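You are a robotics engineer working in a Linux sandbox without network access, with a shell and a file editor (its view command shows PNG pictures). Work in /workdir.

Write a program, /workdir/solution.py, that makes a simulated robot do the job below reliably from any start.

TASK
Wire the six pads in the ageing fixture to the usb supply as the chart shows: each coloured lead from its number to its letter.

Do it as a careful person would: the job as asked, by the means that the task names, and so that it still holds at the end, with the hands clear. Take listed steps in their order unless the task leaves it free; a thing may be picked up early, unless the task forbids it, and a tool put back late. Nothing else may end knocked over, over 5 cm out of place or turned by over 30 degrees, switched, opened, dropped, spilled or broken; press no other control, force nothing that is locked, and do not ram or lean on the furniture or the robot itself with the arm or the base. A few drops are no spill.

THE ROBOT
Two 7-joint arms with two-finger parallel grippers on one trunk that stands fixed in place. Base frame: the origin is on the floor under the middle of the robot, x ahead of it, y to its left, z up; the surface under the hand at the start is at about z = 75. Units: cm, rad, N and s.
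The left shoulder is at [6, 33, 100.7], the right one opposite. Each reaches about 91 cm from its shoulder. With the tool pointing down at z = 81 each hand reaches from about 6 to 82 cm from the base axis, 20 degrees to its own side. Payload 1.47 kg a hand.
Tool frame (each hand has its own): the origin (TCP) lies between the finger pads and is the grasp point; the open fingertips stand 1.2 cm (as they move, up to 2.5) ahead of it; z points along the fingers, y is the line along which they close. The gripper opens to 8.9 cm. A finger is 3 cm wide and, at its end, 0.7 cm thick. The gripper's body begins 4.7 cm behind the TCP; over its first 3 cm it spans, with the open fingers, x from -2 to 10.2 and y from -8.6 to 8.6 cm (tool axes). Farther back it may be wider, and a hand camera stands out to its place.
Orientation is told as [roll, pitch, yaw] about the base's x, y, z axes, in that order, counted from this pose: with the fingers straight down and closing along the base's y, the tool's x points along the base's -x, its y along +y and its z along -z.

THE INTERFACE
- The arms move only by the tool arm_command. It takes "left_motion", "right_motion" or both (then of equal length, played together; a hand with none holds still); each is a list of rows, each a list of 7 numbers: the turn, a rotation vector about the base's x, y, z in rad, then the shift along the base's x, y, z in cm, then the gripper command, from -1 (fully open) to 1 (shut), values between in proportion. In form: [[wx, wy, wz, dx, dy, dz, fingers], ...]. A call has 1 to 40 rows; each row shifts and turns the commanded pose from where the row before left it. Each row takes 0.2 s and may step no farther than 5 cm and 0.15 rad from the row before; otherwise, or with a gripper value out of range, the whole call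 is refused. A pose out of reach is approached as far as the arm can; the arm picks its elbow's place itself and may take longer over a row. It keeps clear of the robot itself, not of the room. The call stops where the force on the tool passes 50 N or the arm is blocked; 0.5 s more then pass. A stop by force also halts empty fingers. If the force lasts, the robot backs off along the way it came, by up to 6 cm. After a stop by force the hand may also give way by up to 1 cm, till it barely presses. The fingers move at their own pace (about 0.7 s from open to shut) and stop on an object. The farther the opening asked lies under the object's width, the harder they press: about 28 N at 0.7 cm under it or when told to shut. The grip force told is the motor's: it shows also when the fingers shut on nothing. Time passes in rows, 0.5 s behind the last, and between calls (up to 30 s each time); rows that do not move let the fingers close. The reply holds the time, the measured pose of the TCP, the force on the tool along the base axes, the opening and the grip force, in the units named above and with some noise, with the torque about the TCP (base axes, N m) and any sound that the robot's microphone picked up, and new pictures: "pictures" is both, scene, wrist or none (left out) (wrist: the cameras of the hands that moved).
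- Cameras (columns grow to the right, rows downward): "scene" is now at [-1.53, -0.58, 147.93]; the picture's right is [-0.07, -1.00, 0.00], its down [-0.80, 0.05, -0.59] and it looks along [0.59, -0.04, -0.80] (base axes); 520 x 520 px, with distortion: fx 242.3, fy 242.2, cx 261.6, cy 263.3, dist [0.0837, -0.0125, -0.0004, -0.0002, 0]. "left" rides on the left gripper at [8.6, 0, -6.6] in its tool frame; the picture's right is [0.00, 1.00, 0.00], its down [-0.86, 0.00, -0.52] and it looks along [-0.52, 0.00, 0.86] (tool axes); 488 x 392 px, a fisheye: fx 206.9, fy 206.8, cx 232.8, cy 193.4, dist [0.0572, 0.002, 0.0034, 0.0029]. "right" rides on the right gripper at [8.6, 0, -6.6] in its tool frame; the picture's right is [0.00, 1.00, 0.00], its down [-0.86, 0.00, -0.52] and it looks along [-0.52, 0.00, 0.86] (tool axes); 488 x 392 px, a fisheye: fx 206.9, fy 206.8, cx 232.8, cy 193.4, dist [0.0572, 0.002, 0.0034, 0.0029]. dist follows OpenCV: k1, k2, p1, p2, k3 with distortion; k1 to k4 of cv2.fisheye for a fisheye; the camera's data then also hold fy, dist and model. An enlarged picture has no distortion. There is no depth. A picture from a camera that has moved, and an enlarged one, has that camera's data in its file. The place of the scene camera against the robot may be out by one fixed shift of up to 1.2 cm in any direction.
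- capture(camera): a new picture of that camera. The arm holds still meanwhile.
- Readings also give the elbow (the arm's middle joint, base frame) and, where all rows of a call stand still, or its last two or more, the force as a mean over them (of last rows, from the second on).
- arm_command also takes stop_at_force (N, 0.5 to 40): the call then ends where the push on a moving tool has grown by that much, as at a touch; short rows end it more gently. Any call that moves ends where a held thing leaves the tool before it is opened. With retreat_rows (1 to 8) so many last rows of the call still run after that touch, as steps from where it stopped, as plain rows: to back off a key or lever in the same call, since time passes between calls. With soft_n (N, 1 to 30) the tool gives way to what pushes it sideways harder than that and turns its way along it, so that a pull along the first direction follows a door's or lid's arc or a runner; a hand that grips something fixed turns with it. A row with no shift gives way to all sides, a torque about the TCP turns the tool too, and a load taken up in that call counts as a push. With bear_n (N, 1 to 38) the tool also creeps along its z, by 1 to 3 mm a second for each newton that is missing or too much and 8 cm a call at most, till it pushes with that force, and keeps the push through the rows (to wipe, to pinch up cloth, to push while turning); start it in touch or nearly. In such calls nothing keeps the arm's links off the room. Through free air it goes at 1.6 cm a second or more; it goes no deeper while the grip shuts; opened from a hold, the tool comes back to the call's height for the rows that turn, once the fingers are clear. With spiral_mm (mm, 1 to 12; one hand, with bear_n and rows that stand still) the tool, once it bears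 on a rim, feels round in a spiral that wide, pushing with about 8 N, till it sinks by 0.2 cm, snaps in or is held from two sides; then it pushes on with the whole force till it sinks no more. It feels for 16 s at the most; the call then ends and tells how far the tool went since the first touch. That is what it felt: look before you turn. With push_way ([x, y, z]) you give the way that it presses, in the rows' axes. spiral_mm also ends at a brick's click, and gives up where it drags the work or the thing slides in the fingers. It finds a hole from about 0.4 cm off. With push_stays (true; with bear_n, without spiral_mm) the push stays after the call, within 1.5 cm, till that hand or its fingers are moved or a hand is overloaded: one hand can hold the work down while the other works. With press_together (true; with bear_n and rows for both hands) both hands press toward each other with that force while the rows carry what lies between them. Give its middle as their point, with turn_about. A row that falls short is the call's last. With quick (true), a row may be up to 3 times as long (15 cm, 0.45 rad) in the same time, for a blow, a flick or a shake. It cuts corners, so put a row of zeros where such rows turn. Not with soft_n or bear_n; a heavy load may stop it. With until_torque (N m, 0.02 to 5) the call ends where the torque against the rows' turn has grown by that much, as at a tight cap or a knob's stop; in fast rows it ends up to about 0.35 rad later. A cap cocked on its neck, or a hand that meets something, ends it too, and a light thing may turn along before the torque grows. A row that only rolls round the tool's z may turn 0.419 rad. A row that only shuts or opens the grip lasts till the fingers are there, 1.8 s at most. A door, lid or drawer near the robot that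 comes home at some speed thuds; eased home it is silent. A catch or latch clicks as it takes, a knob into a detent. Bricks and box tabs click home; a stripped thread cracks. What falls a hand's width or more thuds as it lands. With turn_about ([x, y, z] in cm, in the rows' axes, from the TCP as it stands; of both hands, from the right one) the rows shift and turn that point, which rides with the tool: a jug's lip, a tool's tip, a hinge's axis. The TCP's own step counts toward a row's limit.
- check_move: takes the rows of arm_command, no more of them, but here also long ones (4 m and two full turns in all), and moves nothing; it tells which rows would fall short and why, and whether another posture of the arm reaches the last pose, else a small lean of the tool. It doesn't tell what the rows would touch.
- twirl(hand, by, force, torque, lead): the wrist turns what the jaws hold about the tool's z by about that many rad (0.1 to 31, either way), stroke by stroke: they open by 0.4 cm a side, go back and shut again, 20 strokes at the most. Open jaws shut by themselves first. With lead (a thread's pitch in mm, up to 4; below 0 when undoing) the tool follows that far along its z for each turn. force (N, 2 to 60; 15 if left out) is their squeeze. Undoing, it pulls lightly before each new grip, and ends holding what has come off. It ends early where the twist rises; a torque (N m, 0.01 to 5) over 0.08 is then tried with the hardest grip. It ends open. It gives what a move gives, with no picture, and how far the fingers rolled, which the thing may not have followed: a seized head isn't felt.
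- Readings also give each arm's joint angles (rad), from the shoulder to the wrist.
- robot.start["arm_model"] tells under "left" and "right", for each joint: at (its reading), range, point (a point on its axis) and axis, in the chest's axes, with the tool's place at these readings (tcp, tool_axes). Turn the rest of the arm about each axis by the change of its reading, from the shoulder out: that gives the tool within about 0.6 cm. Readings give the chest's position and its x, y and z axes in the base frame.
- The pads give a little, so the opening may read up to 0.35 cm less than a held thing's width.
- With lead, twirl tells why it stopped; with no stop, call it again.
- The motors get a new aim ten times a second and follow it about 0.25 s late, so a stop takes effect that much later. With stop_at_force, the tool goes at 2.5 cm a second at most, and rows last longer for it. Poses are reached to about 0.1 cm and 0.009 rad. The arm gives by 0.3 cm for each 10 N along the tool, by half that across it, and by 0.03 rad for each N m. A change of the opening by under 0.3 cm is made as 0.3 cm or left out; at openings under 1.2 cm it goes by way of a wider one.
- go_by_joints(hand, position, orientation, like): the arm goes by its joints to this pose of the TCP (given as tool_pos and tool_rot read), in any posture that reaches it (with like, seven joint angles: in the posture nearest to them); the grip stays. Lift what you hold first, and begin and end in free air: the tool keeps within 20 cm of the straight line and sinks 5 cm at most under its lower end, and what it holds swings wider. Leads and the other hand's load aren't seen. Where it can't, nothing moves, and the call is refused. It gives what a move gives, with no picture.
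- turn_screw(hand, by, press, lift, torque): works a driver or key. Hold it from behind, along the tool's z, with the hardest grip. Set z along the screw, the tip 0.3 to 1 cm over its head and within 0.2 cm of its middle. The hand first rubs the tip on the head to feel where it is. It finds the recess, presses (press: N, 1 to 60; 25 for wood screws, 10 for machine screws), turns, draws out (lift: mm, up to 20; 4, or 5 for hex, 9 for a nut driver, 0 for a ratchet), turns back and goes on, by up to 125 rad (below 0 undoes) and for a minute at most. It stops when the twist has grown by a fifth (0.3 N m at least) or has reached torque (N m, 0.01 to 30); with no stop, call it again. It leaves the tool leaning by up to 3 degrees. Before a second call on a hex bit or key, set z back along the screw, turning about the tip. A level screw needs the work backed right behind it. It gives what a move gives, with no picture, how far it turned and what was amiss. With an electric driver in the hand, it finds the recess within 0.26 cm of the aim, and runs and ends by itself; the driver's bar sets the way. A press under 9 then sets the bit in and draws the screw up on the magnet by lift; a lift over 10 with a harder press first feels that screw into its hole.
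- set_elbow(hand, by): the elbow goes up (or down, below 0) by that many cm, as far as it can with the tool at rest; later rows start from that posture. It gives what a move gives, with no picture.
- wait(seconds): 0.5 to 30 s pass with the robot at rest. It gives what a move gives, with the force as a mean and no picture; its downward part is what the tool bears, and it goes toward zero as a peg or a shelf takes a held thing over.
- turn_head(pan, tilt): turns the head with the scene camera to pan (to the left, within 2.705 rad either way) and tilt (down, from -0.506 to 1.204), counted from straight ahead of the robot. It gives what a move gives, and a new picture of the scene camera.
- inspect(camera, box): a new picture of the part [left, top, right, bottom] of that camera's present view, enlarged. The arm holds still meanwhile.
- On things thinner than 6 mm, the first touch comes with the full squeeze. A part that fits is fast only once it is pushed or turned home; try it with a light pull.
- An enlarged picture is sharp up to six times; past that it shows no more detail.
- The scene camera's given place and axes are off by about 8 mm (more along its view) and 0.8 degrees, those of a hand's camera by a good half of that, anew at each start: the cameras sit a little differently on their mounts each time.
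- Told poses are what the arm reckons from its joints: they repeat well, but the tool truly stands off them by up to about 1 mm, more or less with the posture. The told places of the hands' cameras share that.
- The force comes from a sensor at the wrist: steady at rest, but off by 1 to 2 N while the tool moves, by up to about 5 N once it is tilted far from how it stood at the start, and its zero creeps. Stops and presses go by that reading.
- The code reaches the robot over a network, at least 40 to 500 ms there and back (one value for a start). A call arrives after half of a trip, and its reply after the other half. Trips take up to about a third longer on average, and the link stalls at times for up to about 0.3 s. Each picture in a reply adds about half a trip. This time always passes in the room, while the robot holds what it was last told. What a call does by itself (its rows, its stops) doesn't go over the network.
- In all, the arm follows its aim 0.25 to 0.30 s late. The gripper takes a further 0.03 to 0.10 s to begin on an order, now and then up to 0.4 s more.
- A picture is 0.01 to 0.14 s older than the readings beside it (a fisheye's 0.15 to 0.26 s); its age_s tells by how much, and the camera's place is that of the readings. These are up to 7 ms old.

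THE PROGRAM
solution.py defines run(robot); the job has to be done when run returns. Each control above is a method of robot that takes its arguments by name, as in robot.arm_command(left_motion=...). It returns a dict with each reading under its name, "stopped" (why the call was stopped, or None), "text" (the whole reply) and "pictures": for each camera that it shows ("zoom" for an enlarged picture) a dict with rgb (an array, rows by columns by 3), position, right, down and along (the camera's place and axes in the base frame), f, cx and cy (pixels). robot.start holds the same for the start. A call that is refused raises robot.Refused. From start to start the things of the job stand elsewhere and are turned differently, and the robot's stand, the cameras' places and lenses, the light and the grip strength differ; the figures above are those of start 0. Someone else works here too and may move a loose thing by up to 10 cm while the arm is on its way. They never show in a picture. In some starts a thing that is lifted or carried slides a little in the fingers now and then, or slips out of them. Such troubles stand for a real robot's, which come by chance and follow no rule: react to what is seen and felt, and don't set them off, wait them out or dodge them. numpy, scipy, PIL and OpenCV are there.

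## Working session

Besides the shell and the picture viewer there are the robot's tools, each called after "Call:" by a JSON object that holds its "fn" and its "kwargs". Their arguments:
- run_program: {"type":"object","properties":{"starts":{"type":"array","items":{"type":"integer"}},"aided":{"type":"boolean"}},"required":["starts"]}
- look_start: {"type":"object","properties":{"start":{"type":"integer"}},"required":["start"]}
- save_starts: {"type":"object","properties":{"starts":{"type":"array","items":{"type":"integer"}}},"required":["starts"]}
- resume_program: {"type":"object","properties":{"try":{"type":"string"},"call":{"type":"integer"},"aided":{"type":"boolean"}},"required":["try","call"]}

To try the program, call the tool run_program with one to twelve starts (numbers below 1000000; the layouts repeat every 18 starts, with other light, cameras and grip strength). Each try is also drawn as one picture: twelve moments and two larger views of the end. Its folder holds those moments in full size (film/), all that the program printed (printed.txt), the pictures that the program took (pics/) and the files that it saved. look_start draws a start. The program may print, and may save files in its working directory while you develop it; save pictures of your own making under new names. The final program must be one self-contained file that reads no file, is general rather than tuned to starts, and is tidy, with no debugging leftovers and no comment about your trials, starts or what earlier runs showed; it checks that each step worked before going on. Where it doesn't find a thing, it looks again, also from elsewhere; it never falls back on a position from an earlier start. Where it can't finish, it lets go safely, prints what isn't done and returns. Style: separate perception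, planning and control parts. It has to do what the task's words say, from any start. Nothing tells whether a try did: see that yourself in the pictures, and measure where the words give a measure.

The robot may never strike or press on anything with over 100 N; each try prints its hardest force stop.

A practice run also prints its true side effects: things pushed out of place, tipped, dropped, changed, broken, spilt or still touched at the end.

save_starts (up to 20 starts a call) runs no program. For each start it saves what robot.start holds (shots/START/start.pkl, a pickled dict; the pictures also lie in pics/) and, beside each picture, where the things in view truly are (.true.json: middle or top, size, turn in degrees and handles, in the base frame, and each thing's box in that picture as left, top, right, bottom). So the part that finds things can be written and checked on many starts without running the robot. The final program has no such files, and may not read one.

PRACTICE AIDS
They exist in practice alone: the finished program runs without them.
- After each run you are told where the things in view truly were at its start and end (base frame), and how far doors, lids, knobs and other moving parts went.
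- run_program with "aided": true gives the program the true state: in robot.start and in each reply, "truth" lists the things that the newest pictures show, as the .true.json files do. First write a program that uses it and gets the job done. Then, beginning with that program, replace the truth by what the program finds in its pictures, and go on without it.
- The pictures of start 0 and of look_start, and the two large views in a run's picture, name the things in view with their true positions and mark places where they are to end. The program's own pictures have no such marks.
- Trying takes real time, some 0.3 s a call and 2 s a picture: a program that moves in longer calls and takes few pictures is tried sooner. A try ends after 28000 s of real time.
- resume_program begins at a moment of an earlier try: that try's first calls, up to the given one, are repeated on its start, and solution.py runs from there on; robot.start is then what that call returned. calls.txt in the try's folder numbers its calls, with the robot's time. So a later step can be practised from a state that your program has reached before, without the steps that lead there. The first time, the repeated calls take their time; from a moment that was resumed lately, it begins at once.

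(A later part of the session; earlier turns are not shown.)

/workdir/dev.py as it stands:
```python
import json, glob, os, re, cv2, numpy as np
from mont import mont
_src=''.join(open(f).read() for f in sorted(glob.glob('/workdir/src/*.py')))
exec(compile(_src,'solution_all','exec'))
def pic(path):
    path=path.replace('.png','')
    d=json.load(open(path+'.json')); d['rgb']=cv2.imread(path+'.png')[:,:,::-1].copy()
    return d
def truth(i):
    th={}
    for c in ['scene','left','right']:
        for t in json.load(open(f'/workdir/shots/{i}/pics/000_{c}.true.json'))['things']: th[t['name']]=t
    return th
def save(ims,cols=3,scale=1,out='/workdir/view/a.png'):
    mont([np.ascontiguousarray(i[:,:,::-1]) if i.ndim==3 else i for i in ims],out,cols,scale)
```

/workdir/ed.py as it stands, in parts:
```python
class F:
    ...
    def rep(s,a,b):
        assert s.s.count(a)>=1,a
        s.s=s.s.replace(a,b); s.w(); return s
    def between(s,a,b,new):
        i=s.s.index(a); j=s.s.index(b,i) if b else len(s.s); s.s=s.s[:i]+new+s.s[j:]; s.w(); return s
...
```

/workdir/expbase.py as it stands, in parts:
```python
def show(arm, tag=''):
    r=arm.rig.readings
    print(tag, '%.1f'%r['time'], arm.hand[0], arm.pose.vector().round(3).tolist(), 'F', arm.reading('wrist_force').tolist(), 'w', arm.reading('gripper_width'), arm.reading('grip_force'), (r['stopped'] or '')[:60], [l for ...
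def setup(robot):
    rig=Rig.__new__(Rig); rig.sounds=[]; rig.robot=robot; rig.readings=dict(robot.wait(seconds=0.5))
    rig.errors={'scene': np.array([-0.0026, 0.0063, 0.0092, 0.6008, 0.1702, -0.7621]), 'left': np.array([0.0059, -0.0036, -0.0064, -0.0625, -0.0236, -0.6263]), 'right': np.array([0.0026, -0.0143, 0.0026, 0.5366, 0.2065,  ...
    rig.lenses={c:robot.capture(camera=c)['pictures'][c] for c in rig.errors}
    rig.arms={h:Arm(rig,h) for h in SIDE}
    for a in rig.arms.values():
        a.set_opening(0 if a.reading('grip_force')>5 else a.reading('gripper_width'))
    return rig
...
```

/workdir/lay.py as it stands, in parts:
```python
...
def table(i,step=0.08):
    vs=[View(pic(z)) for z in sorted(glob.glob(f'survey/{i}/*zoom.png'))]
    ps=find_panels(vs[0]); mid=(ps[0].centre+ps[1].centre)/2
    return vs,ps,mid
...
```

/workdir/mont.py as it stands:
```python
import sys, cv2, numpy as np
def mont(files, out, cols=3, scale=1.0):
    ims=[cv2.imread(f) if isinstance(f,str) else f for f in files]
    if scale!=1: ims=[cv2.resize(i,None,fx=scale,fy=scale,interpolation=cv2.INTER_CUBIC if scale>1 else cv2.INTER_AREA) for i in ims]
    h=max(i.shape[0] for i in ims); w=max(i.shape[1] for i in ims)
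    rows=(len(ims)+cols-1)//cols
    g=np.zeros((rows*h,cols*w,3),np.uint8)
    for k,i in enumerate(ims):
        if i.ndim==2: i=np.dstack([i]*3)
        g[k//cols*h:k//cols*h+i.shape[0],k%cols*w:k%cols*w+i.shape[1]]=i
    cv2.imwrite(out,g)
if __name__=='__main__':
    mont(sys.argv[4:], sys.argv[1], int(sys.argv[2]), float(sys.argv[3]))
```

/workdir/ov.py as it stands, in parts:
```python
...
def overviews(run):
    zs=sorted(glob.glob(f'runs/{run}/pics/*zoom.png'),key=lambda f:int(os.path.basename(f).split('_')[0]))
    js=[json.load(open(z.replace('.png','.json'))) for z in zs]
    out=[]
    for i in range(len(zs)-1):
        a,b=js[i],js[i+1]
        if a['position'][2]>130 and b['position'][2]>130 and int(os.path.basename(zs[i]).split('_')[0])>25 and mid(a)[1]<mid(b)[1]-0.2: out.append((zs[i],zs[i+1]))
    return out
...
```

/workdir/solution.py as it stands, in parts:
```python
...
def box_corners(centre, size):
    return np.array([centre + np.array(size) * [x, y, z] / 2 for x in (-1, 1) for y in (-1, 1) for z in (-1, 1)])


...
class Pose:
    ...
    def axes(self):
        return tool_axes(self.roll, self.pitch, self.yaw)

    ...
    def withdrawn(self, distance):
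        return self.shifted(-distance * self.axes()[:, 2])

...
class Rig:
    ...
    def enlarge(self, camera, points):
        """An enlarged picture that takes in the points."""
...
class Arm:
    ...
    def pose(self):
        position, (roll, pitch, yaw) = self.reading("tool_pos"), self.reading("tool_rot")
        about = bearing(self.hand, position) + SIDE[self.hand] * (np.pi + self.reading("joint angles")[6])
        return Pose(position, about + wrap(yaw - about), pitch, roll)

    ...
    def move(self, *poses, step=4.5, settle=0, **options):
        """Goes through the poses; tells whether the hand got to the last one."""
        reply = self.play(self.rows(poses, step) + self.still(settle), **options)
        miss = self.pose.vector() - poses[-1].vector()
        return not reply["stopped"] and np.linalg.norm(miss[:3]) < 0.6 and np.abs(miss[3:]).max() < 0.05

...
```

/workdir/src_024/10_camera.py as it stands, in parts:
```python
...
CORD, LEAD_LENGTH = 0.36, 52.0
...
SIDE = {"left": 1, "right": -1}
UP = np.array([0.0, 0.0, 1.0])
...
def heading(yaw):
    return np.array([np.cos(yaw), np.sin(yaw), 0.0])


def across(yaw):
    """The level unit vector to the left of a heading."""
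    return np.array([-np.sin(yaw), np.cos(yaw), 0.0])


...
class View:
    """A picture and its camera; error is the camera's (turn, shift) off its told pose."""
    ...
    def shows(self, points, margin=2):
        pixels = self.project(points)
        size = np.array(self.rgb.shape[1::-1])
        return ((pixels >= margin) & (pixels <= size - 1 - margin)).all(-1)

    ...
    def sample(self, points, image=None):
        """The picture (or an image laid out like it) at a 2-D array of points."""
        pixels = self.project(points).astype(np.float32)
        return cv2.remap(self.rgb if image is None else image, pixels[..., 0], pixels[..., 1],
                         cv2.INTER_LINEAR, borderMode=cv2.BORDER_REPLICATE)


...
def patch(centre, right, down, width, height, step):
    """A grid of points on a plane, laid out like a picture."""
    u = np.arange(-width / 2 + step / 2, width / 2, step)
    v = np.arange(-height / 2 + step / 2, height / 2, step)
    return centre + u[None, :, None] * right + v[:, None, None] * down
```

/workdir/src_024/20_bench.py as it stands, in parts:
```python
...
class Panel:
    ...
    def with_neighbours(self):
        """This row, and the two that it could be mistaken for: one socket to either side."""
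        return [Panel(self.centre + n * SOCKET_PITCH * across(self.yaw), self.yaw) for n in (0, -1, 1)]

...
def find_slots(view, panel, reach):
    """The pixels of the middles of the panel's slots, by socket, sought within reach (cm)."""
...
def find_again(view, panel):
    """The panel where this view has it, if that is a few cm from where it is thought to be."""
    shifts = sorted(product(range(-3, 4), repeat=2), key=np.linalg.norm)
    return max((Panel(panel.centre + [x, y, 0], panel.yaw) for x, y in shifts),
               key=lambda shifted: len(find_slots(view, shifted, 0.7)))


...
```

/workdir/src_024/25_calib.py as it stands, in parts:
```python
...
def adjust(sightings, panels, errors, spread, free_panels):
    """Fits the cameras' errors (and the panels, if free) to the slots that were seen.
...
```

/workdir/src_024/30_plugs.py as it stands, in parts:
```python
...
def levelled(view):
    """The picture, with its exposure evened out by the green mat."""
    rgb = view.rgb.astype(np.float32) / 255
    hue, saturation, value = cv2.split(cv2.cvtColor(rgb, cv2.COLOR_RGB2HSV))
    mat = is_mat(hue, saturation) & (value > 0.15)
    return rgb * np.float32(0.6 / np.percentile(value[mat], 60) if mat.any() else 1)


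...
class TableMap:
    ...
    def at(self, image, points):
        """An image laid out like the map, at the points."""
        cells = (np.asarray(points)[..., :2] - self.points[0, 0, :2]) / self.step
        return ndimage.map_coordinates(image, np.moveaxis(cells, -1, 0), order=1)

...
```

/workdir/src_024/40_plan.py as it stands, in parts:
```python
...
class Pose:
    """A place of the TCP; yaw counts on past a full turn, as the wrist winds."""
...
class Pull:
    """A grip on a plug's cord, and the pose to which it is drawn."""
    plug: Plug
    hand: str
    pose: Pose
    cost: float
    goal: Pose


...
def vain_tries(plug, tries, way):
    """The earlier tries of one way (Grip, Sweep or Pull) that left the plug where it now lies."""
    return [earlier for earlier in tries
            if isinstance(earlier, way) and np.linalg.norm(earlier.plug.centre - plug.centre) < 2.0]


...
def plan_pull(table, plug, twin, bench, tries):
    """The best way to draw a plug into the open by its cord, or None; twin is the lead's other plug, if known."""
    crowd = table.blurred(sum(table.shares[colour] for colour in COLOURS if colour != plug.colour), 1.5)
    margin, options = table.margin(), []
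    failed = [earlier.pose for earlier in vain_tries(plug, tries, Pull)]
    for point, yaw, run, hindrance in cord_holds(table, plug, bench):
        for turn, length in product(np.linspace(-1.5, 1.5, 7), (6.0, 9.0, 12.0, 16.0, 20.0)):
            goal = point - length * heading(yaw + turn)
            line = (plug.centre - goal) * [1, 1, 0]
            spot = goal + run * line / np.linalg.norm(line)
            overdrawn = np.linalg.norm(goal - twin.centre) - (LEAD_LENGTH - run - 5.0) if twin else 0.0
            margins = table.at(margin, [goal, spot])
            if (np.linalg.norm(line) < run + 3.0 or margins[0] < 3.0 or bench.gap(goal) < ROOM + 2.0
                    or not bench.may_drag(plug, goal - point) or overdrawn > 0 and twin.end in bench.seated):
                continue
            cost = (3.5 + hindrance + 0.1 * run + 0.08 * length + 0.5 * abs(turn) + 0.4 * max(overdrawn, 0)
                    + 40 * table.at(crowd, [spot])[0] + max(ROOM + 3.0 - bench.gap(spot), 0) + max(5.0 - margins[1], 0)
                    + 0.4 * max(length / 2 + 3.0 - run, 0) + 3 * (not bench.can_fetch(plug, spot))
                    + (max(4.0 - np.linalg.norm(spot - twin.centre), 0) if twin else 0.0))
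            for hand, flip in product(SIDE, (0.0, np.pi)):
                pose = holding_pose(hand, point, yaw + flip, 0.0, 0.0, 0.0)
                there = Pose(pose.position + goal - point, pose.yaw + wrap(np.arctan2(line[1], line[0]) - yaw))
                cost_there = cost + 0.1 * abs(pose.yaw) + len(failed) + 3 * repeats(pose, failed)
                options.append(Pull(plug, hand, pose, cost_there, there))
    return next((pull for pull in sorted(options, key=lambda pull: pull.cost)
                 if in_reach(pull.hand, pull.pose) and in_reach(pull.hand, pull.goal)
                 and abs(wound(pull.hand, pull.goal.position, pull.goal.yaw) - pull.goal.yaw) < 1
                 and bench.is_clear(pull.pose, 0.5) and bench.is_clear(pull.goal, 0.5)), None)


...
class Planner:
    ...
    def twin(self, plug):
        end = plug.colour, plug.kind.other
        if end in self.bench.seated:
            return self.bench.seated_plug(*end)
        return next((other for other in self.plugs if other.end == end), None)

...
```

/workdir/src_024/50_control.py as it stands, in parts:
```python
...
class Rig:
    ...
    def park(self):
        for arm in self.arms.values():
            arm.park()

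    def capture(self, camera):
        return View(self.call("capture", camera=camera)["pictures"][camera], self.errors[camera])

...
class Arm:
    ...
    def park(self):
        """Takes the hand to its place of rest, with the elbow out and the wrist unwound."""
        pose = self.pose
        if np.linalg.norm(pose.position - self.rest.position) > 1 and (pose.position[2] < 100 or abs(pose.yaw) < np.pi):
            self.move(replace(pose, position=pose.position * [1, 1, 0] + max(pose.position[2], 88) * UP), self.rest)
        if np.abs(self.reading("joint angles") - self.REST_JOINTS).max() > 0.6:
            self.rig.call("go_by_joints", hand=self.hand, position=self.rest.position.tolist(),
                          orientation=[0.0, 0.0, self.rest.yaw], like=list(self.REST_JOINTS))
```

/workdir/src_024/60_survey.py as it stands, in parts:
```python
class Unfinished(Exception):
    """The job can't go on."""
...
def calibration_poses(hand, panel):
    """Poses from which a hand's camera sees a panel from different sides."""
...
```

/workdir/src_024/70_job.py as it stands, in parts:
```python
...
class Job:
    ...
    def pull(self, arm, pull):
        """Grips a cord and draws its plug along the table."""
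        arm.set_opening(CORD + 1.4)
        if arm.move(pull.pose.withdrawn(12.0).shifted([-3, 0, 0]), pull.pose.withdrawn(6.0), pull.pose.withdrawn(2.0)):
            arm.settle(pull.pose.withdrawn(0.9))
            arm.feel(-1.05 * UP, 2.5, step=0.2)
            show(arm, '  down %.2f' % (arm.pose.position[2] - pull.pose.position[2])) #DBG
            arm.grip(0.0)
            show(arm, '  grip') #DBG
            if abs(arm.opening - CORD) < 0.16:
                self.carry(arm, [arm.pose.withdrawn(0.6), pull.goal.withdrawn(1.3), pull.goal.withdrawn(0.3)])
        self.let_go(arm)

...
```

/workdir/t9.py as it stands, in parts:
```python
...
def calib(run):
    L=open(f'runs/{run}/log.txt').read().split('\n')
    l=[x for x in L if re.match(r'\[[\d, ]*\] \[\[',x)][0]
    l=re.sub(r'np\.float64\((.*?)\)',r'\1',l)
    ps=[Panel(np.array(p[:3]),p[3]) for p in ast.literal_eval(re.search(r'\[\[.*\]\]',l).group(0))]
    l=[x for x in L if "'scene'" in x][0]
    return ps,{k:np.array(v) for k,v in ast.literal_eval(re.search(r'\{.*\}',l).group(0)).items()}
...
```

View /workdir/view/a.png

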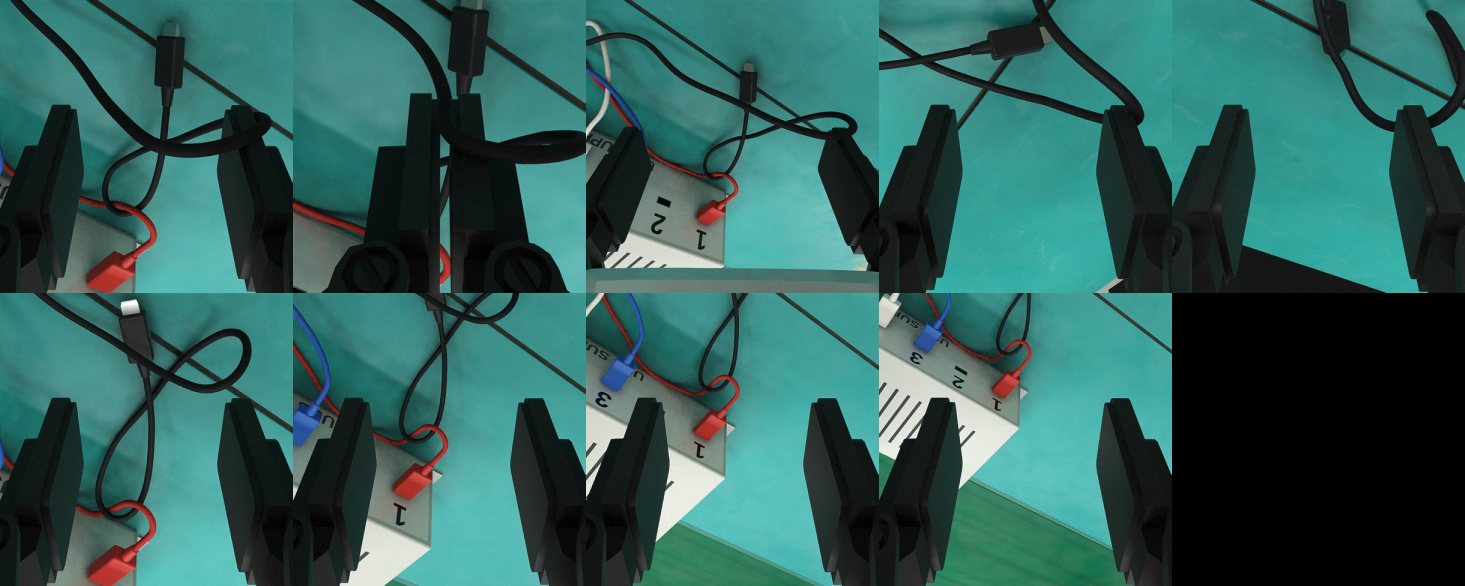

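```bash
cd /workdir && cat > exp33.py <<'E'
def log(*a): print(*a)
def run(robot):
    rig=setup(robot); arm=rig.arms['left']
    def snap(tag):
        show(arm,tag)
        p=arm.pose
        rig.enlarge('left', p.position+box_corners(np.array([0,0,2.5]),(4,max(arm.opening+3,6),3))@p.axes().T)
    for k in range(5):
        arm.move(arm.pose.withdrawn(4)); snap('up')
E
cat src/*.py expbase.py exp33.py > solution.py; python3 -m py_compile solution.py
```

```text
(no output)
```

Call:
{"fn": "resume_program", "kwargs": {"try": "024_start35", "call": 370}}

```text
start 35: the program ran to its end; ended at 742 s after 14 calls; force stops 0; side effects: none; picture: runs/027_start35/film.png
truly, at the start (base frame, cm): red test lead middle [34.8, 26.9, 75.3]; wide red plug middle [41.6, 12.9, 75.4], turned -146.0 degrees; small red plug middle [45.3, 15.6, 75.5], turned -148.0 degrees; yellow test lead middle [40.6, -25.5, 75.4]; wide yellow plug middle [32.1, -13.0, 75.4], turned 19.0 degrees; small yellow plug middle [34.5, -11.1, 75.4], turned 25.0 degrees; blue test lead middle [54.3, -24.2, 75.2]; wide blue plug middle [49.4, -9.5, 75.4], turned 10.0 degrees; small blue plug middle [53.6, -8.7, 75.4], turned 10.0 degrees; white test lead middle [53.8, 20.0, 75.2]; wide white plug middle [50.4, 4.8, 75.4], turned 175.0 degrees; small white plug middle [54.5, 4.5, 75.4], turned 175.0 degrees; black test lead middle [41.9, 27.6, 75.3]; wide black plug middle [32.3, 15.6, 75.5], turned 150.0 degrees; small black plug middle [36.2, 13.0, 75.5], turned 149.0 degrees; orange test lead middle [40.9, -15.8, 75.2]
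truly, at the end (base frame, cm): red test lead middle [48.2, 9.1, 76.6]; wide red plug middle [57.0, 26.8, 79.4], turned -90.0 degrees; small red plug middle [57.1, -10.7, 79.2], turned -91.0 degrees; yellow test lead middle [40.8, -25.2, 75.2]; wide yellow plug middle [32.1, -13.0, 75.4], turned 20.0 degrees; small yellow plug middle [34.6, -10.8, 75.4], turned 33.0 degrees; blue test lead middle [51.2, -1.2, 77.5]; wide blue plug middle [57.1, 17.8, 79.2], turned -90.0 degrees; small blue plug middle [57.1, -19.7, 79.2], turned -90.0 degrees; white test lead middle [52.0, -0.2, 76.3]; wide white plug middle [57.1, 13.3, 79.2], turned -90.0 degrees; small white plug middle [57.1, -15.2, 79.2], turned -90.0 degrees; black test lead middle [46.0, 20.6, 76.7]; wide black plug middle [57.1, 8.8, 79.3], turned -90.0 degrees; small black plug middle [40.9, 17.9, 75.5], turned -38.0 degrees; orange test lead middle [49.1, -10.5, 76.8]
up 737.4 l [44.99, 20.32, 88.77, 0.0, 0.003, 0.655] F [0.4, 0.4, -0.2] w 4.6 0.0  []
up 738.6 l [45.09, 20.29, 92.81, 0.0, 0.002, 0.655] F [0.6, 0.0, 0.3] w 4.6 0.1  []
up 739.7 l [45.03, 20.32, 96.71, 0.002, 0.003, 0.656] F [0.7, 0.0, -0.3] w 4.6 0.0  []
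up 740.6 l [45.02, 20.33, 100.63, 0.001, 0.003, 0.655] F [0.8, -0.1, -1.4] w 4.56 0.1  []
up 741.5 l [45.07, 20.29, 104.69, 0.001, 0.003, 0.655] F [0.2, 0.0, 0.1] w 4.6 0.2  []
```

```bash
cd /workdir && python3 mont.py view/a.png 5 0.5 $(ls runs/027_start35/pics/*zoom.png | tail -5)
```

```text
(no output)
```

View /workdir/view/a.png

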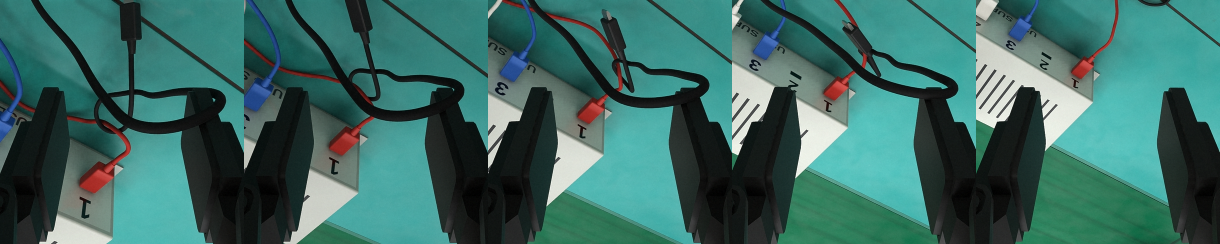

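```bash
cd /workdir && cat > t14.py <<'E'
# t14.py RUN y idx.. : crops of the overviews round a socket row
from dev import *
from t9 import *
run=sys.argv[1]; y=float(sys.argv[2]); ps,err=calib(run); ims=[]; ov=overviews(run)
for i in sys.argv[3:]:
    vs=[View(pic(z),err['scene']) for z in ov[int(i)]]
    P=patch(np.array([ps[0].centre[0]-6.5,y,79.2]),np.array([0,-1.,0]),np.array([-1.,0,0]),30,17,0.08)
    out=np.zeros(P.shape,np.uint8)
    for v in vs:
        m=v.shows(P); out[m]=np.clip(v.sample(P,levelled(v))[m]*255,0,255)
    cv2.putText(out,i,(4,200),0,0.5,(255,255,0),1); ims.append(out)
save(ims,4,1)
E
python3 t14.py 024_start19 -5 13 14 16 18 19 20 21 23
```

```text
(no output)
```

View /workdir/view/a.png

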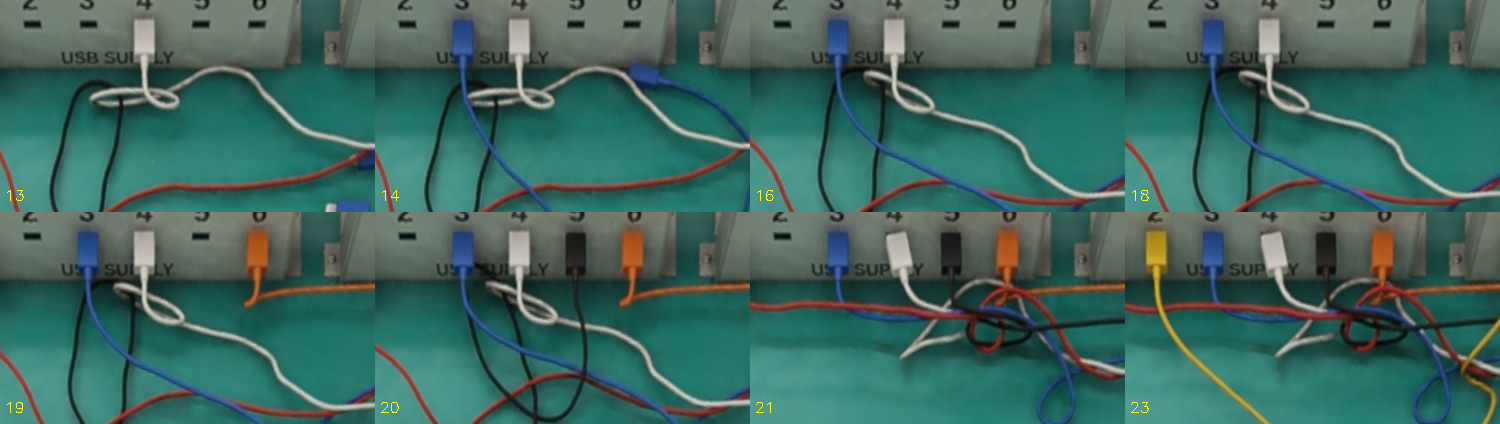

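```bash
cd /workdir
cat src/60_survey.py src/25_calib.py src/20_bench.py
```

```text
class Unfinished(Exception):
    """The job can't go on."""


def survey_panels(rig):
    """Finds the supply and the fixture with the head camera; also gives its close views of them."""
    for x, y in ((68, -5), (58, 5), (76, -15), (62, 20), (62, -30), (50, -5)):
        wide = rig.enlarge("scene", box_corners(np.array([x, y, 82.0]), (30, 90, 14)))
        panels = find_panels(wide)
        if len(panels) == 2:
            return panels, wide
    raise Unfinished("the supply and the fixture were not found")


def survey_chart(rig, panels, wide):
    """For each colour and kind of plug, the index of its socket."""
    middle = (panels[0].centre + panels[1].centre) / 2
    for attempt in range(6):
        views = [rig.enlarge("scene", box_corners(panel.centre, (4, 30, 8))) for panel in panels]
        bars = find_bars(wide.rgb)
        if bars is not None:
            ends = wide.position + 100 * wide.rays(bars.reshape(-1, 2))
            close = rig.enlarge("scene", ends.mean(0) + (ends - ends.mean(0)) * (2.1 + 0.15 * attempt))
            chart = read_chart(close.rgb)
            if chart:
                orders = [match_signs([signs[k] for signs in chart.values()], read_labels(views[k], panels[k]))
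                          for k in (0, 1)]
                if all(order is not None for order in orders):
                    return {(colour, kind): int(index) for kind, order in zip((WIDE, SMALL), orders)
                            for colour, index in zip(chart, order)}, views
        wide = rig.enlarge("scene", box_corners(middle + [20, 0, 15], (20, 60 + 10 * attempt, 30)))
    raise Unfinished("the chart could not be read")


def calibration_poses(hand, panel):
    """Poses from which a hand's camera sees a panel from different sides."""
    side = SIDE[hand]
    for back, aside, up, yaw, pitch, roll in ((11, 2, 10, 0.15, -0.35, 0.0), (7, -5, 6, 0.15, 0.0, 0.0),
                                             (8, 0, 8, 0.5, -0.1, -0.4), (9, -3, 8, 0.3, -0.1, 0.4),
                                             (10, 0, 7, 0.9, 0.0, 0.0), (13, 4, 8, 1.6, 0.0, 0.0)):
        position = panel.centre - back * heading(panel.yaw) + side * aside * across(panel.yaw) + up * UP
        yield Pose(position, panel.yaw + side * yaw, pitch, side * roll)


def calibrate(rig, panels, head_views):
    """Measures the panels with the hands' cameras, and each camera's error by them."""
    def sight(index, panel, reach):
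        found = [(hand, picture, index, find_slots(View(picture, rig.errors[hand]), panel, reach))
                 for hand, picture in shots]
        return [sighting for sighting in found if len(sighting[3]) >= 2]

    head_sightings = [("scene", view.picture, index, find_slots(view, panels[index], 1.0))
                      for index, view in enumerate(head_views)]
    spacing = np.linalg.norm(panels[0].centre - panels[1].centre)
    panels, shots = list(panels), []
    for hand, arm in rig.arms.items():
        own = max((0, 1), key=lambda index: panels[index].centre[1] * SIDE[hand])
        views = []
        for pose in calibration_poses(hand, panels[own]):
            arm.move(pose, settle=1)
            views.append(rig.capture(hand))
        arm.park()
        panels[own] = find_again(views[0], panels[own])
        shots += [(hand, view.picture) for view in views]
    for reach in (1.8, 0.8, 0.5):
        if reach == 0.5:
            panels = [max(panel.with_neighbours(), key=lambda row: sum(len(s[3]) for s in sight(0, row, reach)))
                      for panel in panels]
        sightings = sight(0, panels[0], reach) + sight(1, panels[1], reach)
        panels, rig.errors, misfit = adjust(sightings, panels, rig.errors, (0.015, 0.7), True)
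    log([len(s[3]) for s in sightings], [[*p.centre.round(2).tolist(), round(p.yaw, 3)] for p in panels], '%.3f' % misfit, spacing) #DBG
    if misfit > 0.1 or abs(np.linalg.norm(panels[0].centre - panels[1].centre) - spacing) > 2.0:
        raise Unfinished("the sockets could not be measured")
    _, rig.errors, misfit = adjust(head_sightings, panels, rig.errors, (0.015, 0.9), False)
    log([len(s[3]) for s in head_sightings], {k: v.round(4).tolist() for k, v in rig.errors.items()}, misfit) #DBG
    return panels


# =============================================================================
# Perception: where the cameras truly sit
# =============================================================================

def adjust(sightings, panels, errors, spread, free_panels):
    """Fits the cameras' errors (and the panels, if free) to the slots that were seen.

    sightings: (camera, picture, panel's index, {socket: pixel}); spread: how far
    off (rad, cm) a camera may be.  Returns the panels, the errors and the misfit in cm.
    """
    cameras = sorted({sighting[0] for sighting in sightings})
    known = np.array([[*panel.centre, panel.yaw] for panel in panels])

    def unpack(x):
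        rows = known + free_panels * x[:known.size].reshape(known.shape)
        return ([Panel(row[:3], row[3]) for row in rows],
                {**errors, **dict(zip(cameras, x[known.size:].reshape(-1, 6)))})

    def misses(x):
        fitted, offsets = unpack(x)
        gaps = []
        for camera, picture, index, slots in sightings:
            view = View(picture, offsets[camera])
            sights = fitted[index].sockets()[list(slots)] - view.position
            gaps.append(np.cross(sights, view.rays(list(slots.values()))))
        return np.concatenate(gaps)

    def residuals(x):
        fitted, offsets = unpack(x)
        priors = [offsets[camera] / np.repeat(spread, 3) for camera in cameras]
        heights = [(panel.centre[2] - TABLE_Z - SOCKET_HEIGHT) / 0.02 for panel in fitted]
        return np.concatenate([misses(x).ravel() / 0.04, *priors, heights, x[:known.size] / 3])

    start = np.concatenate([np.zeros(known.size), *(errors[camera] for camera in cameras)])
    x = least_squares(residuals, start, loss="soft_l1", f_scale=2.0, x_scale="jac").x
    return (*unpack(x), float(np.median(np.linalg.norm(misses(x), axis=1))))


# =============================================================================
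# Perception: the socket rows and the chart
# =============================================================================

@dataclass
class Panel:
    """A row of six sockets; yaw is the way in which a plug goes in."""
    centre: np.ndarray
    yaw: float

    def sockets(self):
        return self.centre + np.outer(2.5 - np.arange(6), across(self.yaw)) * SOCKET_PITCH

    def with_neighbours(self):
        """This row, and the two that it could be mistaken for: one socket to either side."""
        return [Panel(self.centre + n * SOCKET_PITCH * across(self.yaw), self.yaw) for n in (0, -1, 1)]

    def distance(self, points):
        """Level distance of points from the box."""
        d = np.asarray(points) - self.centre
        ahead = np.abs(d @ heading(self.yaw) - BOX_DEPTH / 2) - BOX_DEPTH / 2
        aside = np.abs(d @ across(self.yaw)) - BOX_WIDTH / 2
        return np.hypot(np.maximum(ahead, 0), np.maximum(aside, 0))


def grey(rgb):
    return rgb.astype(np.float32).mean(-1)


def ink(rgb, size):
    """How much darker than its ground each pixel is (0 to 1), for marks under size pixels."""
    level = cv2.GaussianBlur(grey(rgb), (0, 0), 0.5)
    ground = cv2.morphologyEx(cv2.GaussianBlur(level, (0, 0), 1.0), cv2.MORPH_CLOSE,
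                              np.ones((size, size), np.uint8))
    return np.clip(1 - level / (ground + 1), 0, 1)


def blobs(mask, least):
    """The pixels (column, row) of each connected part of a mask."""
    labels, _ = ndimage.label(mask, np.ones((3, 3)))
    found = []
    for i, where in enumerate(ndimage.find_objects(labels), 1):
        rows, columns = np.nonzero(labels[where] == i)
        if len(rows) >= least:
            found.append(np.column_stack([columns + where[1].start, rows + where[0].start]))
    return found


def find_panels(view):
    """The rows of six dark slots in a picture of the head camera, the widest slots first."""
    level = (TABLE_Z + SOCKET_HEIGHT) * UP
    size = int(view.focal[0] / 60) | 1
    darkness = ink(view.rgb, size)
    marks, widths = [], []
    for pixels in blobs(darkness > 0.25, 3):
        middle = view.on_plane(pixels.mean(0), level)
        ahead = (middle - view.position) * [1, 1, 0]
        if middle[0] < 0 or np.linalg.norm(ahead) > 130:
            continue
        on_face = view.on_plane(pixels, middle, np.array([1.0, 0.0, 0.0]))
        width, height = on_face[:, 1:].std(0) * 12 ** 0.5
        if 0.6 < width < 2.0 and height < min(0.75 * width, 1.1):
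            marks.append(middle)
            widths.append(width)
    marks, widths, rows = np.array(marks), np.array(widths), []
    for a, b in combinations(range(len(marks)), 2):
        span = (marks[a] - marks[b]) * np.sign(marks[a][1] - marks[b][1])
        yaw = np.arctan2(-span[0], span[1])
        if abs(np.linalg.norm(span) - 5 * SOCKET_PITCH) > 1.0 or abs(yaw) > 0.8:
            continue
        expected = np.linspace(marks[a], marks[b], 6)
        gaps = np.linalg.norm(expected[:, None] - marks, axis=-1)
        if gaps.min(1).max() < 0.35:
            members = gaps.argmin(1)
            rows.append((widths[members].mean(), Panel(marks[members].mean(0), yaw)))
    return [panel for _, panel in sorted(rows, key=lambda row: -row[0])]


def find_slots(view, panel, reach):
    """The pixels of the middles of the panel's slots, by socket, sought within reach (cm)."""
    step, found = 0.04, {}
    for index, socket in enumerate(panel.sockets()):
        points = patch(socket, -across(panel.yaw), -UP, 3.0 + 2 * reach, 1.6 + 2 * reach, step)
        sight = socket - view.position
        if not view.shows(socket, 8) or sight @ heading(panel.yaw) < 0.3 * np.linalg.norm(sight):
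            continue
        level = cv2.GaussianBlur(grey(view.sample(points)), (0, 0), 1.0)
        ground = cv2.morphologyEx(level, cv2.MORPH_CLOSE, np.ones((31, 31), np.uint8))
        darkness = 1 - level / (ground + 1)
        nearest = reach
        for cells in blobs(darkness > 0.4, 60):
            width, height = cells.std(0) * step * 12 ** 0.5
            filled = len(cells) * step ** 2 / (width * height + 1e-6)
            if not (0.75 < width < 1.6 and 0.2 < height < 0.8 and filled > 0.9):
                continue
            near = np.zeros(level.shape, np.uint8)
            near[cells[:, 1], cells[:, 0]] = 1
            weight = np.clip(darkness - 0.25, 0, 0.3) * cv2.dilate(near, np.ones((5, 5), np.uint8))
            middle = (points * weight[..., None]).sum((0, 1)) / weight.sum()
            if np.linalg.norm(middle - socket) < nearest:
                nearest, found[index] = np.linalg.norm(middle - socket), view.project(middle)
    return found


def find_again(view, panel):
    """The panel where this view has it, if that is a few cm from where it is thought to be."""
    shifts = sorted(product(range(-3, 4), repeat=2), key=np.linalg.norm)
    return max((Panel(panel.centre + [x, y, 0], panel.yaw) for x, y in shifts),
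               key=lambda shifted: len(find_slots(view, shifted, 0.7)))


def glyph(darkness):
    """A printed sign, centred and scaled to a standard size, as a unit vector."""
    moments = cv2.moments(darkness)
    x, y = moments["m10"] / moments["m00"], moments["m01"] / moments["m00"]
    sx, sy = np.sqrt(np.array([moments["mu20"], moments["mu02"]]) / moments["m00"]) / 7
    shape = cv2.warpAffine(darkness, np.array([[sx, 0, x - 16 * sx], [0, sy, y - 16 * sy]]), (33, 33),
                           flags=cv2.INTER_LINEAR | cv2.WARP_INVERSE_MAP)
    shape = cv2.GaussianBlur(shape, (0, 0), 1.5)
    shape -= shape.mean()
    return shape.ravel() / np.linalg.norm(shape)


def read_labels(view, panel):
    """The signs printed over the panel's sockets."""
    signs = []
    for socket in panel.sockets():
        points = patch(socket + LABEL_HEIGHT * UP, -across(panel.yaw), -UP, 2.8, 2.4, 0.04)
        level = grey(view.sample(points))
        darkness = 1 - level / np.percentile(level, 70)
        signs.append(glyph(np.clip(darkness / darkness.max() - 0.25, 0, 1).astype(np.float32)))
    return np.array(signs)


def name_colour(rgb, paper):
    """The name of a printed colour, seen beside white paper."""
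    colour = np.float32(rgb / paper)
    hue, saturation, value = cv2.cvtColor(colour[None, None], cv2.COLOR_RGB2HSV)[0, 0]
    if value < 0.4:
        return "black"
    if saturation < 0.3:
        return "white"
    hues = {"red": 0, "orange": 22, "yellow": 48, "blue": 220}
    return min(hues, key=lambda name: abs(wrap(np.radians(hue - hues[name]))))


def find_bars(rgb):
    """The left and right ends of the chart's strongly coloured bars, from the top."""
    hue, saturation, value = cv2.split(cv2.cvtColor(rgb, cv2.COLOR_RGB2HSV))
    coloured = np.uint8((saturation > 120) & (value > 50) & ((hue < 35) | (hue > 100)))
    bars = []
    for pixels in blobs(cv2.morphologyEx(coloured, cv2.MORPH_CLOSE, np.ones((1, 15), np.uint8)), 60):
        middle = pixels.mean(0)
        axis = np.linalg.svd(pixels - middle, full_matrices=False)[2][0]
        axis = axis * np.sign(axis[0])
        along, aside = (pixels - middle) @ axis, (pixels - middle) @ [-axis[1], axis[0]]
        length, thickness = np.ptp(along), np.ptp(aside) + 1
        if 5 < length / thickness < 16 and axis[0] > 0.85 and len(pixels) > 0.5 * length * thickness:
            bars.append((middle + along.min() * axis, middle + along.max() * axis))
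    bars, stack = np.array(bars).reshape(-1, 2, 2), np.zeros((0, 2, 2))
    for bar in bars:
        span = bar[1] - bar[0]
        offsets = (bars - bar) @ np.array([span, [-span[1], span[0]]]).T / (span @ span)
        alike = bars[(np.abs(offsets) < [0.2, 0.9]).all((1, 2))]
        if len(alike) > len(stack):
            stack = alike[np.argsort(alike[:, 0, 1])]
    return stack if len(stack) >= 3 else None


def read_chart(rgb):
    """Each colour's pair of signs (left, right of its bar), or None if the chart isn't clear."""
    bars = find_bars(rgb)
    if bars is None:
        return None
    unit, margin = 300, 150
    drop = unit * np.linalg.norm(bars[-1].mean(0) - bars[0].mean(0)) / np.linalg.norm(bars[:, 1] - bars[:, 0], axis=1).mean()
    top = unit - drop / 2
    corners = np.float32([[margin, top], [margin + unit, top], [margin, top + drop], [margin + unit, top + drop]])
    sheet = cv2.warpPerspective(rgb, cv2.getPerspectiveTransform(np.float32(bars[[0, -1]].reshape(4, 2)), corners),
                                (2 * unit, 2 * unit))
    darkness = ink(sheet, 31)
    columns = []
    for low, high in ((margin - 110, margin - 10), (margin + unit + 10, margin + unit + 110)):
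        signs = []
        for pixels in blobs(darkness > 0.35, 60):
            (left, upper), (right, lower) = pixels.min(0), pixels.max(0)
            if low < left and right < high and 26 < lower - upper < 60 and right - left > 10:
                cut = darkness[max(upper - 2, 0):lower + 3, left - 2:right + 3]
                signs.append(((upper + lower) // 2, glyph(np.clip(cut / cut.max() - 0.25, 0, 1))))
        columns.append([s for s in signs if sum(abs(s[0] - other[0]) < 15 for other in signs) == 1])
    chart = {}
    for row, number in columns[0]:
        for other_row, letter in columns[1]:
            if abs(row - other_row) < 10:
                line = sheet[row - 4:row + 5].astype(np.float32)
                paper = np.median(line[:, margin - 22:margin - 10], (0, 1))
                colour = name_colour(np.median(line[:, margin + 12:margin + 50], (0, 1)), paper)
                if colour in chart:
                    return None
                chart[colour] = (number, letter)
    return chart if len(chart) == 6 else None


def match_signs(signs, labels):
    """For each of the chart's signs the socket that bears it, or None if that is in doubt."""
    likeness = np.array(signs) @ labels.T
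    _, order = linear_sum_assignment(-likeness)
    matched = likeness[:, order]
    own = np.diag(matched)
    lead = own[:, None] + own[None, :] - matched - matched.T + np.eye(len(own))
    return order if own.min() > 0.6 and lead.min() > 0.05 else None
```

```bash
cd /workdir && cat > /tmp/e1.py <<'E'
import sys; sys.path.insert(0,'/workdir')
from ed import F
f=F('src/50_control.py')
f.rep('''        """Takes the hand to its place of rest, with the elbow out and the wrist unwound."""''',
'''        """Takes the hand to its place of rest, straight up first so that a loop of cord slips off it."""''')
f.rep('''max(pose.position[2], 88) * UP), self.rest)''','''self.rest.position[2] * UP), self.rest)''')
f=F('src/40_plan.py')
f.rep('''    """A grip on a plug's cord, and the pose to which it is drawn."""
    plug: Plug
    hand: str
    pose: Pose
    cost: float
    goal: Pose
''','''    """A grip on a plug's cord, the pose to which it is drawn, and how far it rises on the way."""
    plug: Plug
    hand: str
    pose: Pose
    cost: float
    goal: Pose
    rise: float
''')
f.rep('''    failed = [earlier.pose for earlier in vain_tries(plug, tries, Pull)]
''','''    failed = [earlier.pose for earlier in vain_tries(plug, tries, Pull)]
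    hangs = not plug.score and table.at(margin, [plug.centre])[0] < 0.5
    rise = 12.0 if hangs else 1.3
''')
f.rep('''            overdrawn = np.linalg.norm(goal - twin.centre) - (LEAD_LENGTH - run - 5.0) if twin else 0.0
''','''            slack = np.linalg.norm(point - twin.centre) if hangs else LEAD_LENGTH - run - 5.0
            overdrawn = np.linalg.norm(goal + rise * UP - twin.centre) - slack if twin else 0.0
''')
f.rep('''0.1 * run + 0.08 * length + 0.5''','''0.1 * run + (0.08 - 0.3 * hangs) * length + 0.5''')
f.rep('''Pull(plug, hand, pose, cost_there, there)''','''Pull(plug, hand, pose, cost_there, there, rise)''')
f=F('src/70_job.py')
f.rep('pull.goal.withdrawn(1.3)','pull.goal.withdrawn(pull.rise)')
E
cat ed.py; python3 /tmp/e1.py; cat t13.py | head -40
```

```text
class F:
    def __init__(s,p): s.p='/workdir/'+p; s.s=open(s.p).read()
    def rep(s,a,b):
        assert s.s.count(a)>=1,a
        s.s=s.s.replace(a,b); s.w(); return s
    def between(s,a,b,new):
        i=s.s.index(a); j=s.s.index(b,i) if b else len(s.s); s.s=s.s[:i]+new+s.s[j:]; s.w(); return s
    def w(s): open(s.p,'w').write(s.s)
# plans on recorded overviews: t13.py RUN:idx[:end] ...
from t11 import *
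exec(open('dbg.py').read())
ims=[]
for a in sys.argv[1:]:
    m,b,plugs=scene(a); im=canvas(m); t=time.time()
    for c,k in b.seated:
        if (c,k.other) not in b.seated and (c,k.other) not in [p.end for p in plugs]:
            l=m.lost_plug(b.seated_plug(c,k)); plugs+=[l]*bool(l)
    P=Planner(m,plugs,b,defaultdict(list)); g=P.next_action(); print(a[4:],'%.1fs'%(time.time()-t),re.sub(r'\[.*\]','',describe(g)) if g else None)
    for p in plugs:
        q=P.action(p)
        if isinstance(q,Pull):
            cv2.arrowedLine(im,px(m,q.pose.position),px(m,q.goal.position),(255,255,255),2,tipLength=0.1); cv2.line(im,px(m,q.pose.position),px(m,p.centre),(255,0,255),1)
        if isinstance(q,Sweep): s=q.pose.withdrawn(-FINGERTIP).position; cv2.arrowedLine(im,px(m,s),px(m,s+q.way),(255,255,0),2)
        cv2.putText(im[::-1,::-1].copy(),'',(0,0),0,1,0)
    im=done(im,a,500)
    for p in plugs:
        q=P.action(p); x,y=px(m,p.centre); k=500/(m.rgb.shape[1]-300)
        cv2.putText(im,'%s%.0f'%(type(q).__name__[0] if not isinstance(q,Grip) else q.purpose[0],q.cost if q else 0),(int((m.rgb.shape[1]-x-150)*k)+6,int((m.rgb.shape[0]-y-20)*k)-4),0,0.4,(255,255,255),1)
    ims.append(im)
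save(ims,3,1)
```

```bash
cd /workdir && python3 t13.py 024_start35:17 024_start35:21 024_start35:25 024_start35:30 024_start31:8 024_start32:7 2>&1 | tail -8
```

```text
start35:17 0.3s small black (24.0 17.5) -167deg s0.00 | l PULL at(37,15) by(13,-15) cost1.4
start35:21 0.3s small black (24.2 18.5) -153deg s0.00 | l PULL at(40,23) by(5,-19) cost1.6
start35:25 0.3s small black (24.2 25.0) -171deg s0.00 | l PULL at(38,26) by(11,-16) cost1.0
start35:30 0.3s small black (41.9 38.9) -135deg s1.18 | l MOVE off-0.9 in0 yaw225 lean0.00 esc0.0 cost5.4 entry
start31:8 0.3s small orange (62.5 -15.1) 129deg s1.39 | r SWEEP  cost6.0
start32:7 0.5s wide blue (57.3 -25.0) 72deg s1.59 | r MOVE off2.2 in0 yaw-288 lean-0.17 esc0.0 cost9.1 entry
```

View /workdir/view/a.png

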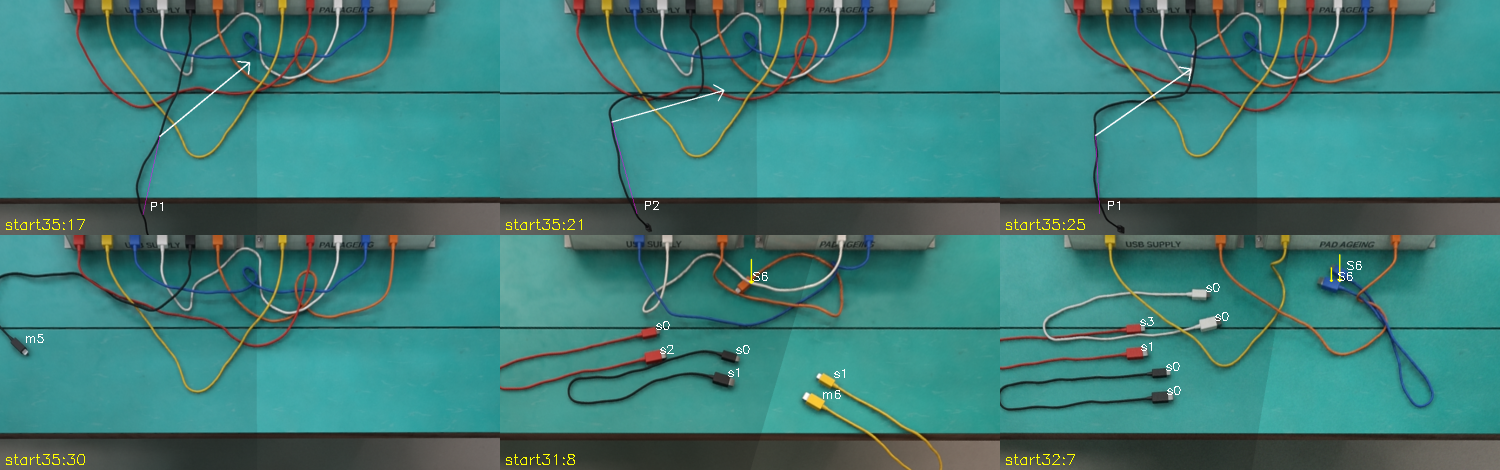

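```bash
cd /workdir && cat > /tmp/e2.py <<'E'
import sys; sys.path.insert(0,'/workdir')
from ed import F
f=F('src/60_survey.py')
f.between('def calibration_poses',None,'''def calibration_poses(hand, panel, further):
    """Poses from which a hand's camera sees a panel from different sides."""
    side = SIDE[hand]
    for back, aside, up, yaw, pitch, roll in ((11, 2, 10, 0.15, -0.35, 0.0), (7, -5, 6, 0.15, 0.0, 0.0),
                                             (8, 0, 8, 0.5, -0.1, -0.4), (9, -3, 8, 0.3, -0.1, 0.4),
                                             (10, 0, 7, 0.9, 0.0, 0.0), (13, 4, 8, 1.6, 0.0, 0.0)):
        position = panel.centre - (back + further) * heading(panel.yaw) + side * aside * across(panel.yaw) + up * UP
        yield Pose(position, panel.yaw + side * yaw, pitch, side * roll)


def measure_panels(rig, panels, further):
    """The panels and the cameras' errors as the hands' cameras have them; None if the views disagree."""
    def sight(index, panel, reach):
        found = [(hand, picture, index, find_slots(View(picture, errors[hand]), panel, reach))
                 for hand, picture in shots]
        return [sighting for sighting in found if len(sighting[3]) >= 2]

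    spacing = np.linalg.norm(panels[0].centre - panels[1].centre)
    panels, errors, shots = list(panels), rig.errors, []
    for hand, arm in rig.arms.items():
        own = max((0, 1), key=lambda index: panels[index].centre[1] * SIDE[hand])
        views = []
        for pose in calibration_poses(hand, panels[own], further):
            arm.move(pose, settle=1)
            views.append(rig.capture(hand))
        arm.park()
        panels[own] = find_again(views[0], panels[own])
        shots += [(hand, view.picture) for view in views]
    for reach in (1.8, 0.8, 0.5):
        if reach == 0.5:
            panels = [max(panel.with_neighbours(), key=lambda row: sum(len(s[3]) for s in sight(0, row, reach)))
                      for panel in panels]
        sightings = [sight(index, panel, reach) for index, panel in enumerate(panels)]
        if min(map(len, sightings)) < 2:
            return None
        panels, errors, misfit = adjust(sum(sightings, []), panels, errors, (0.015, 0.7), True)
    log([len(s[3]) for s in sum(sightings, [])], [[*p.centre.round(2).tolist(), round(p.yaw, 3)] for p in panels], '%.3f' % misfit, spacing) #DBG
    if misfit > 0.1 or abs(np.linalg.norm(panels[0].centre - panels[1].centre) - spacing) > 2.0:
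        return None
    return panels, errors


def calibrate(rig, panels, head_views):
    """Measures the panels with the hands' cameras, and each camera's error by them."""
    head_sightings = [("scene", view.picture, index, find_slots(view, panels[index], 1.0))
                      for index, view in enumerate(head_views)]
    for further in (0.0, 1.5, 3.0):
        measured = measure_panels(rig, panels, further)
        if measured:
            _, rig.errors, _ = adjust(head_sightings, *measured, (0.015, 0.9), False)
            log([len(s[3]) for s in head_sightings], {k: v.round(4).tolist() for k, v in rig.errors.items()}, _) #DBG
            return measured[0]
    raise Unfinished("the sockets could not be measured")
''')
E
python3 /tmp/e2.py; head -1 runs/024_start*/log.txt | grep -v '^$' | grep -v '==>' | cut -c1-170; ./build.sh dbg.py; python3 -c "import solution"
```

```text
[6, 4, 5, 5, 6, 5, 4, 4, 6, 6, 4, 5, 4, 4, 5] [[63.43, 0.63, 79.21, np.float64(0.005)], [63.52, -32.31, 79.12, np.float64(-0.001)]] 0.030 32.476228898554304
[6, 5, 5, 5, 5, 6, 3, 3, 5, 3, 3, 6, 6, 4, 5, 5, 6, 5] [[58.45, 10.56, 79.17, np.float64(0.003)], [58.5, -22.48, 79.2, np.float64(-0.0)]] 0.034 33.221330427291385
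[6, 5, 5, 5, 5, 6, 3, 3, 6, 3, 3, 3, 6, 3, 6, 5, 6, 5] [[58.43, 10.49, 79.21, np.float64(0.002)], [58.51, -22.52, 79.17, np.float64(0.002)]] 0.026 33.192424486586496
[6, 4, 5, 5, 6, 6, 4, 4, 6, 3, 3, 4, 6, 4, 6, 5, 5, 5] [[53.44, 15.58, 79.21, np.float64(0.006)], [53.59, -17.46, 79.2, np.float64(0.003)]] 0.023 32.87699784984326
[6, 5, 5, 5, 6, 6, 3, 3, 3, 2, 3, 4, 6, 3, 5, 3, 4, 4] [[58.43, 20.48, 79.2, np.float64(0.003)], [58.44, -12.44, 79.2, np.float64(-0.001)]] 0.025 32.612608663179834
[6, 5, 5, 5, 5, 6, 4, 3, 6, 2, 6, 3, 6, 5, 5, 5] [[53.53, 10.48, 79.18, np.float64(-0.002)], [53.41, -22.47, 79.22, np.float64(-0.008)]] 0.042 32.60428363127939
[6, 5, 5, 5, 5, 6, 3, 3, 5, 2, 3, 3, 6, 4, 5, 5, 6, 5] [[58.5, 15.49, 79.19, np.float64(-0.001)], [58.44, -17.41, 79.2, np.float64(-0.003)]] 0.026 33.779579554403476
[6, 3, 6, 5, 5, 5, 5, 4, 6, 3, 3, 6, 6, 5, 6, 4, 5, 6] [[53.48, 20.48, 79.21, np.float64(-0.0)], [53.46, -12.56, 79.19, np.float64(-0.001)]] 0.025 32.07290720314
[6, 4, 5, 5, 5, 6, 4, 4, 6, 3, 3, 2, 6, 4, 5, 5, 5, 6] [[68.54, 0.57, 79.21, np.float64(-0.001)], [68.5, -32.36, 79.2, np.float64(-0.002)]] 0.027 32.86343685118392
[6, 5, 6, 5, 5, 5, 4, 4, 6, 3, 3, 6, 6, 3, 6, 5, 6, 5] [[63.47, 5.49, 79.17, np.float64(-0.001)], [63.41, -27.53, 79.23, np.float64(-0.002)]] 0.026 32.47051937848869
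[6, 5, 5, 5, 5, 6, 4, 4, 6, 2, 3, 2, 6, 4, 5, 5, 6, 5] [[68.42, 5.5, 79.22, np.float64(0.002)], [68.48, -27.37, 79.22, np.float64(0.002)]] 0.030 32.803646519928606
[6, 5, 5, 5, 5, 6, 3, 3, 5, 3, 3, 5, 6, 4, 5, 5, 6, 5] [[58.46, 15.56, 79.19, np.float64(0.003)], [58.52, -17.42, 79.19, np.float64(0.0)]] 0.030 33.713002628774966
```

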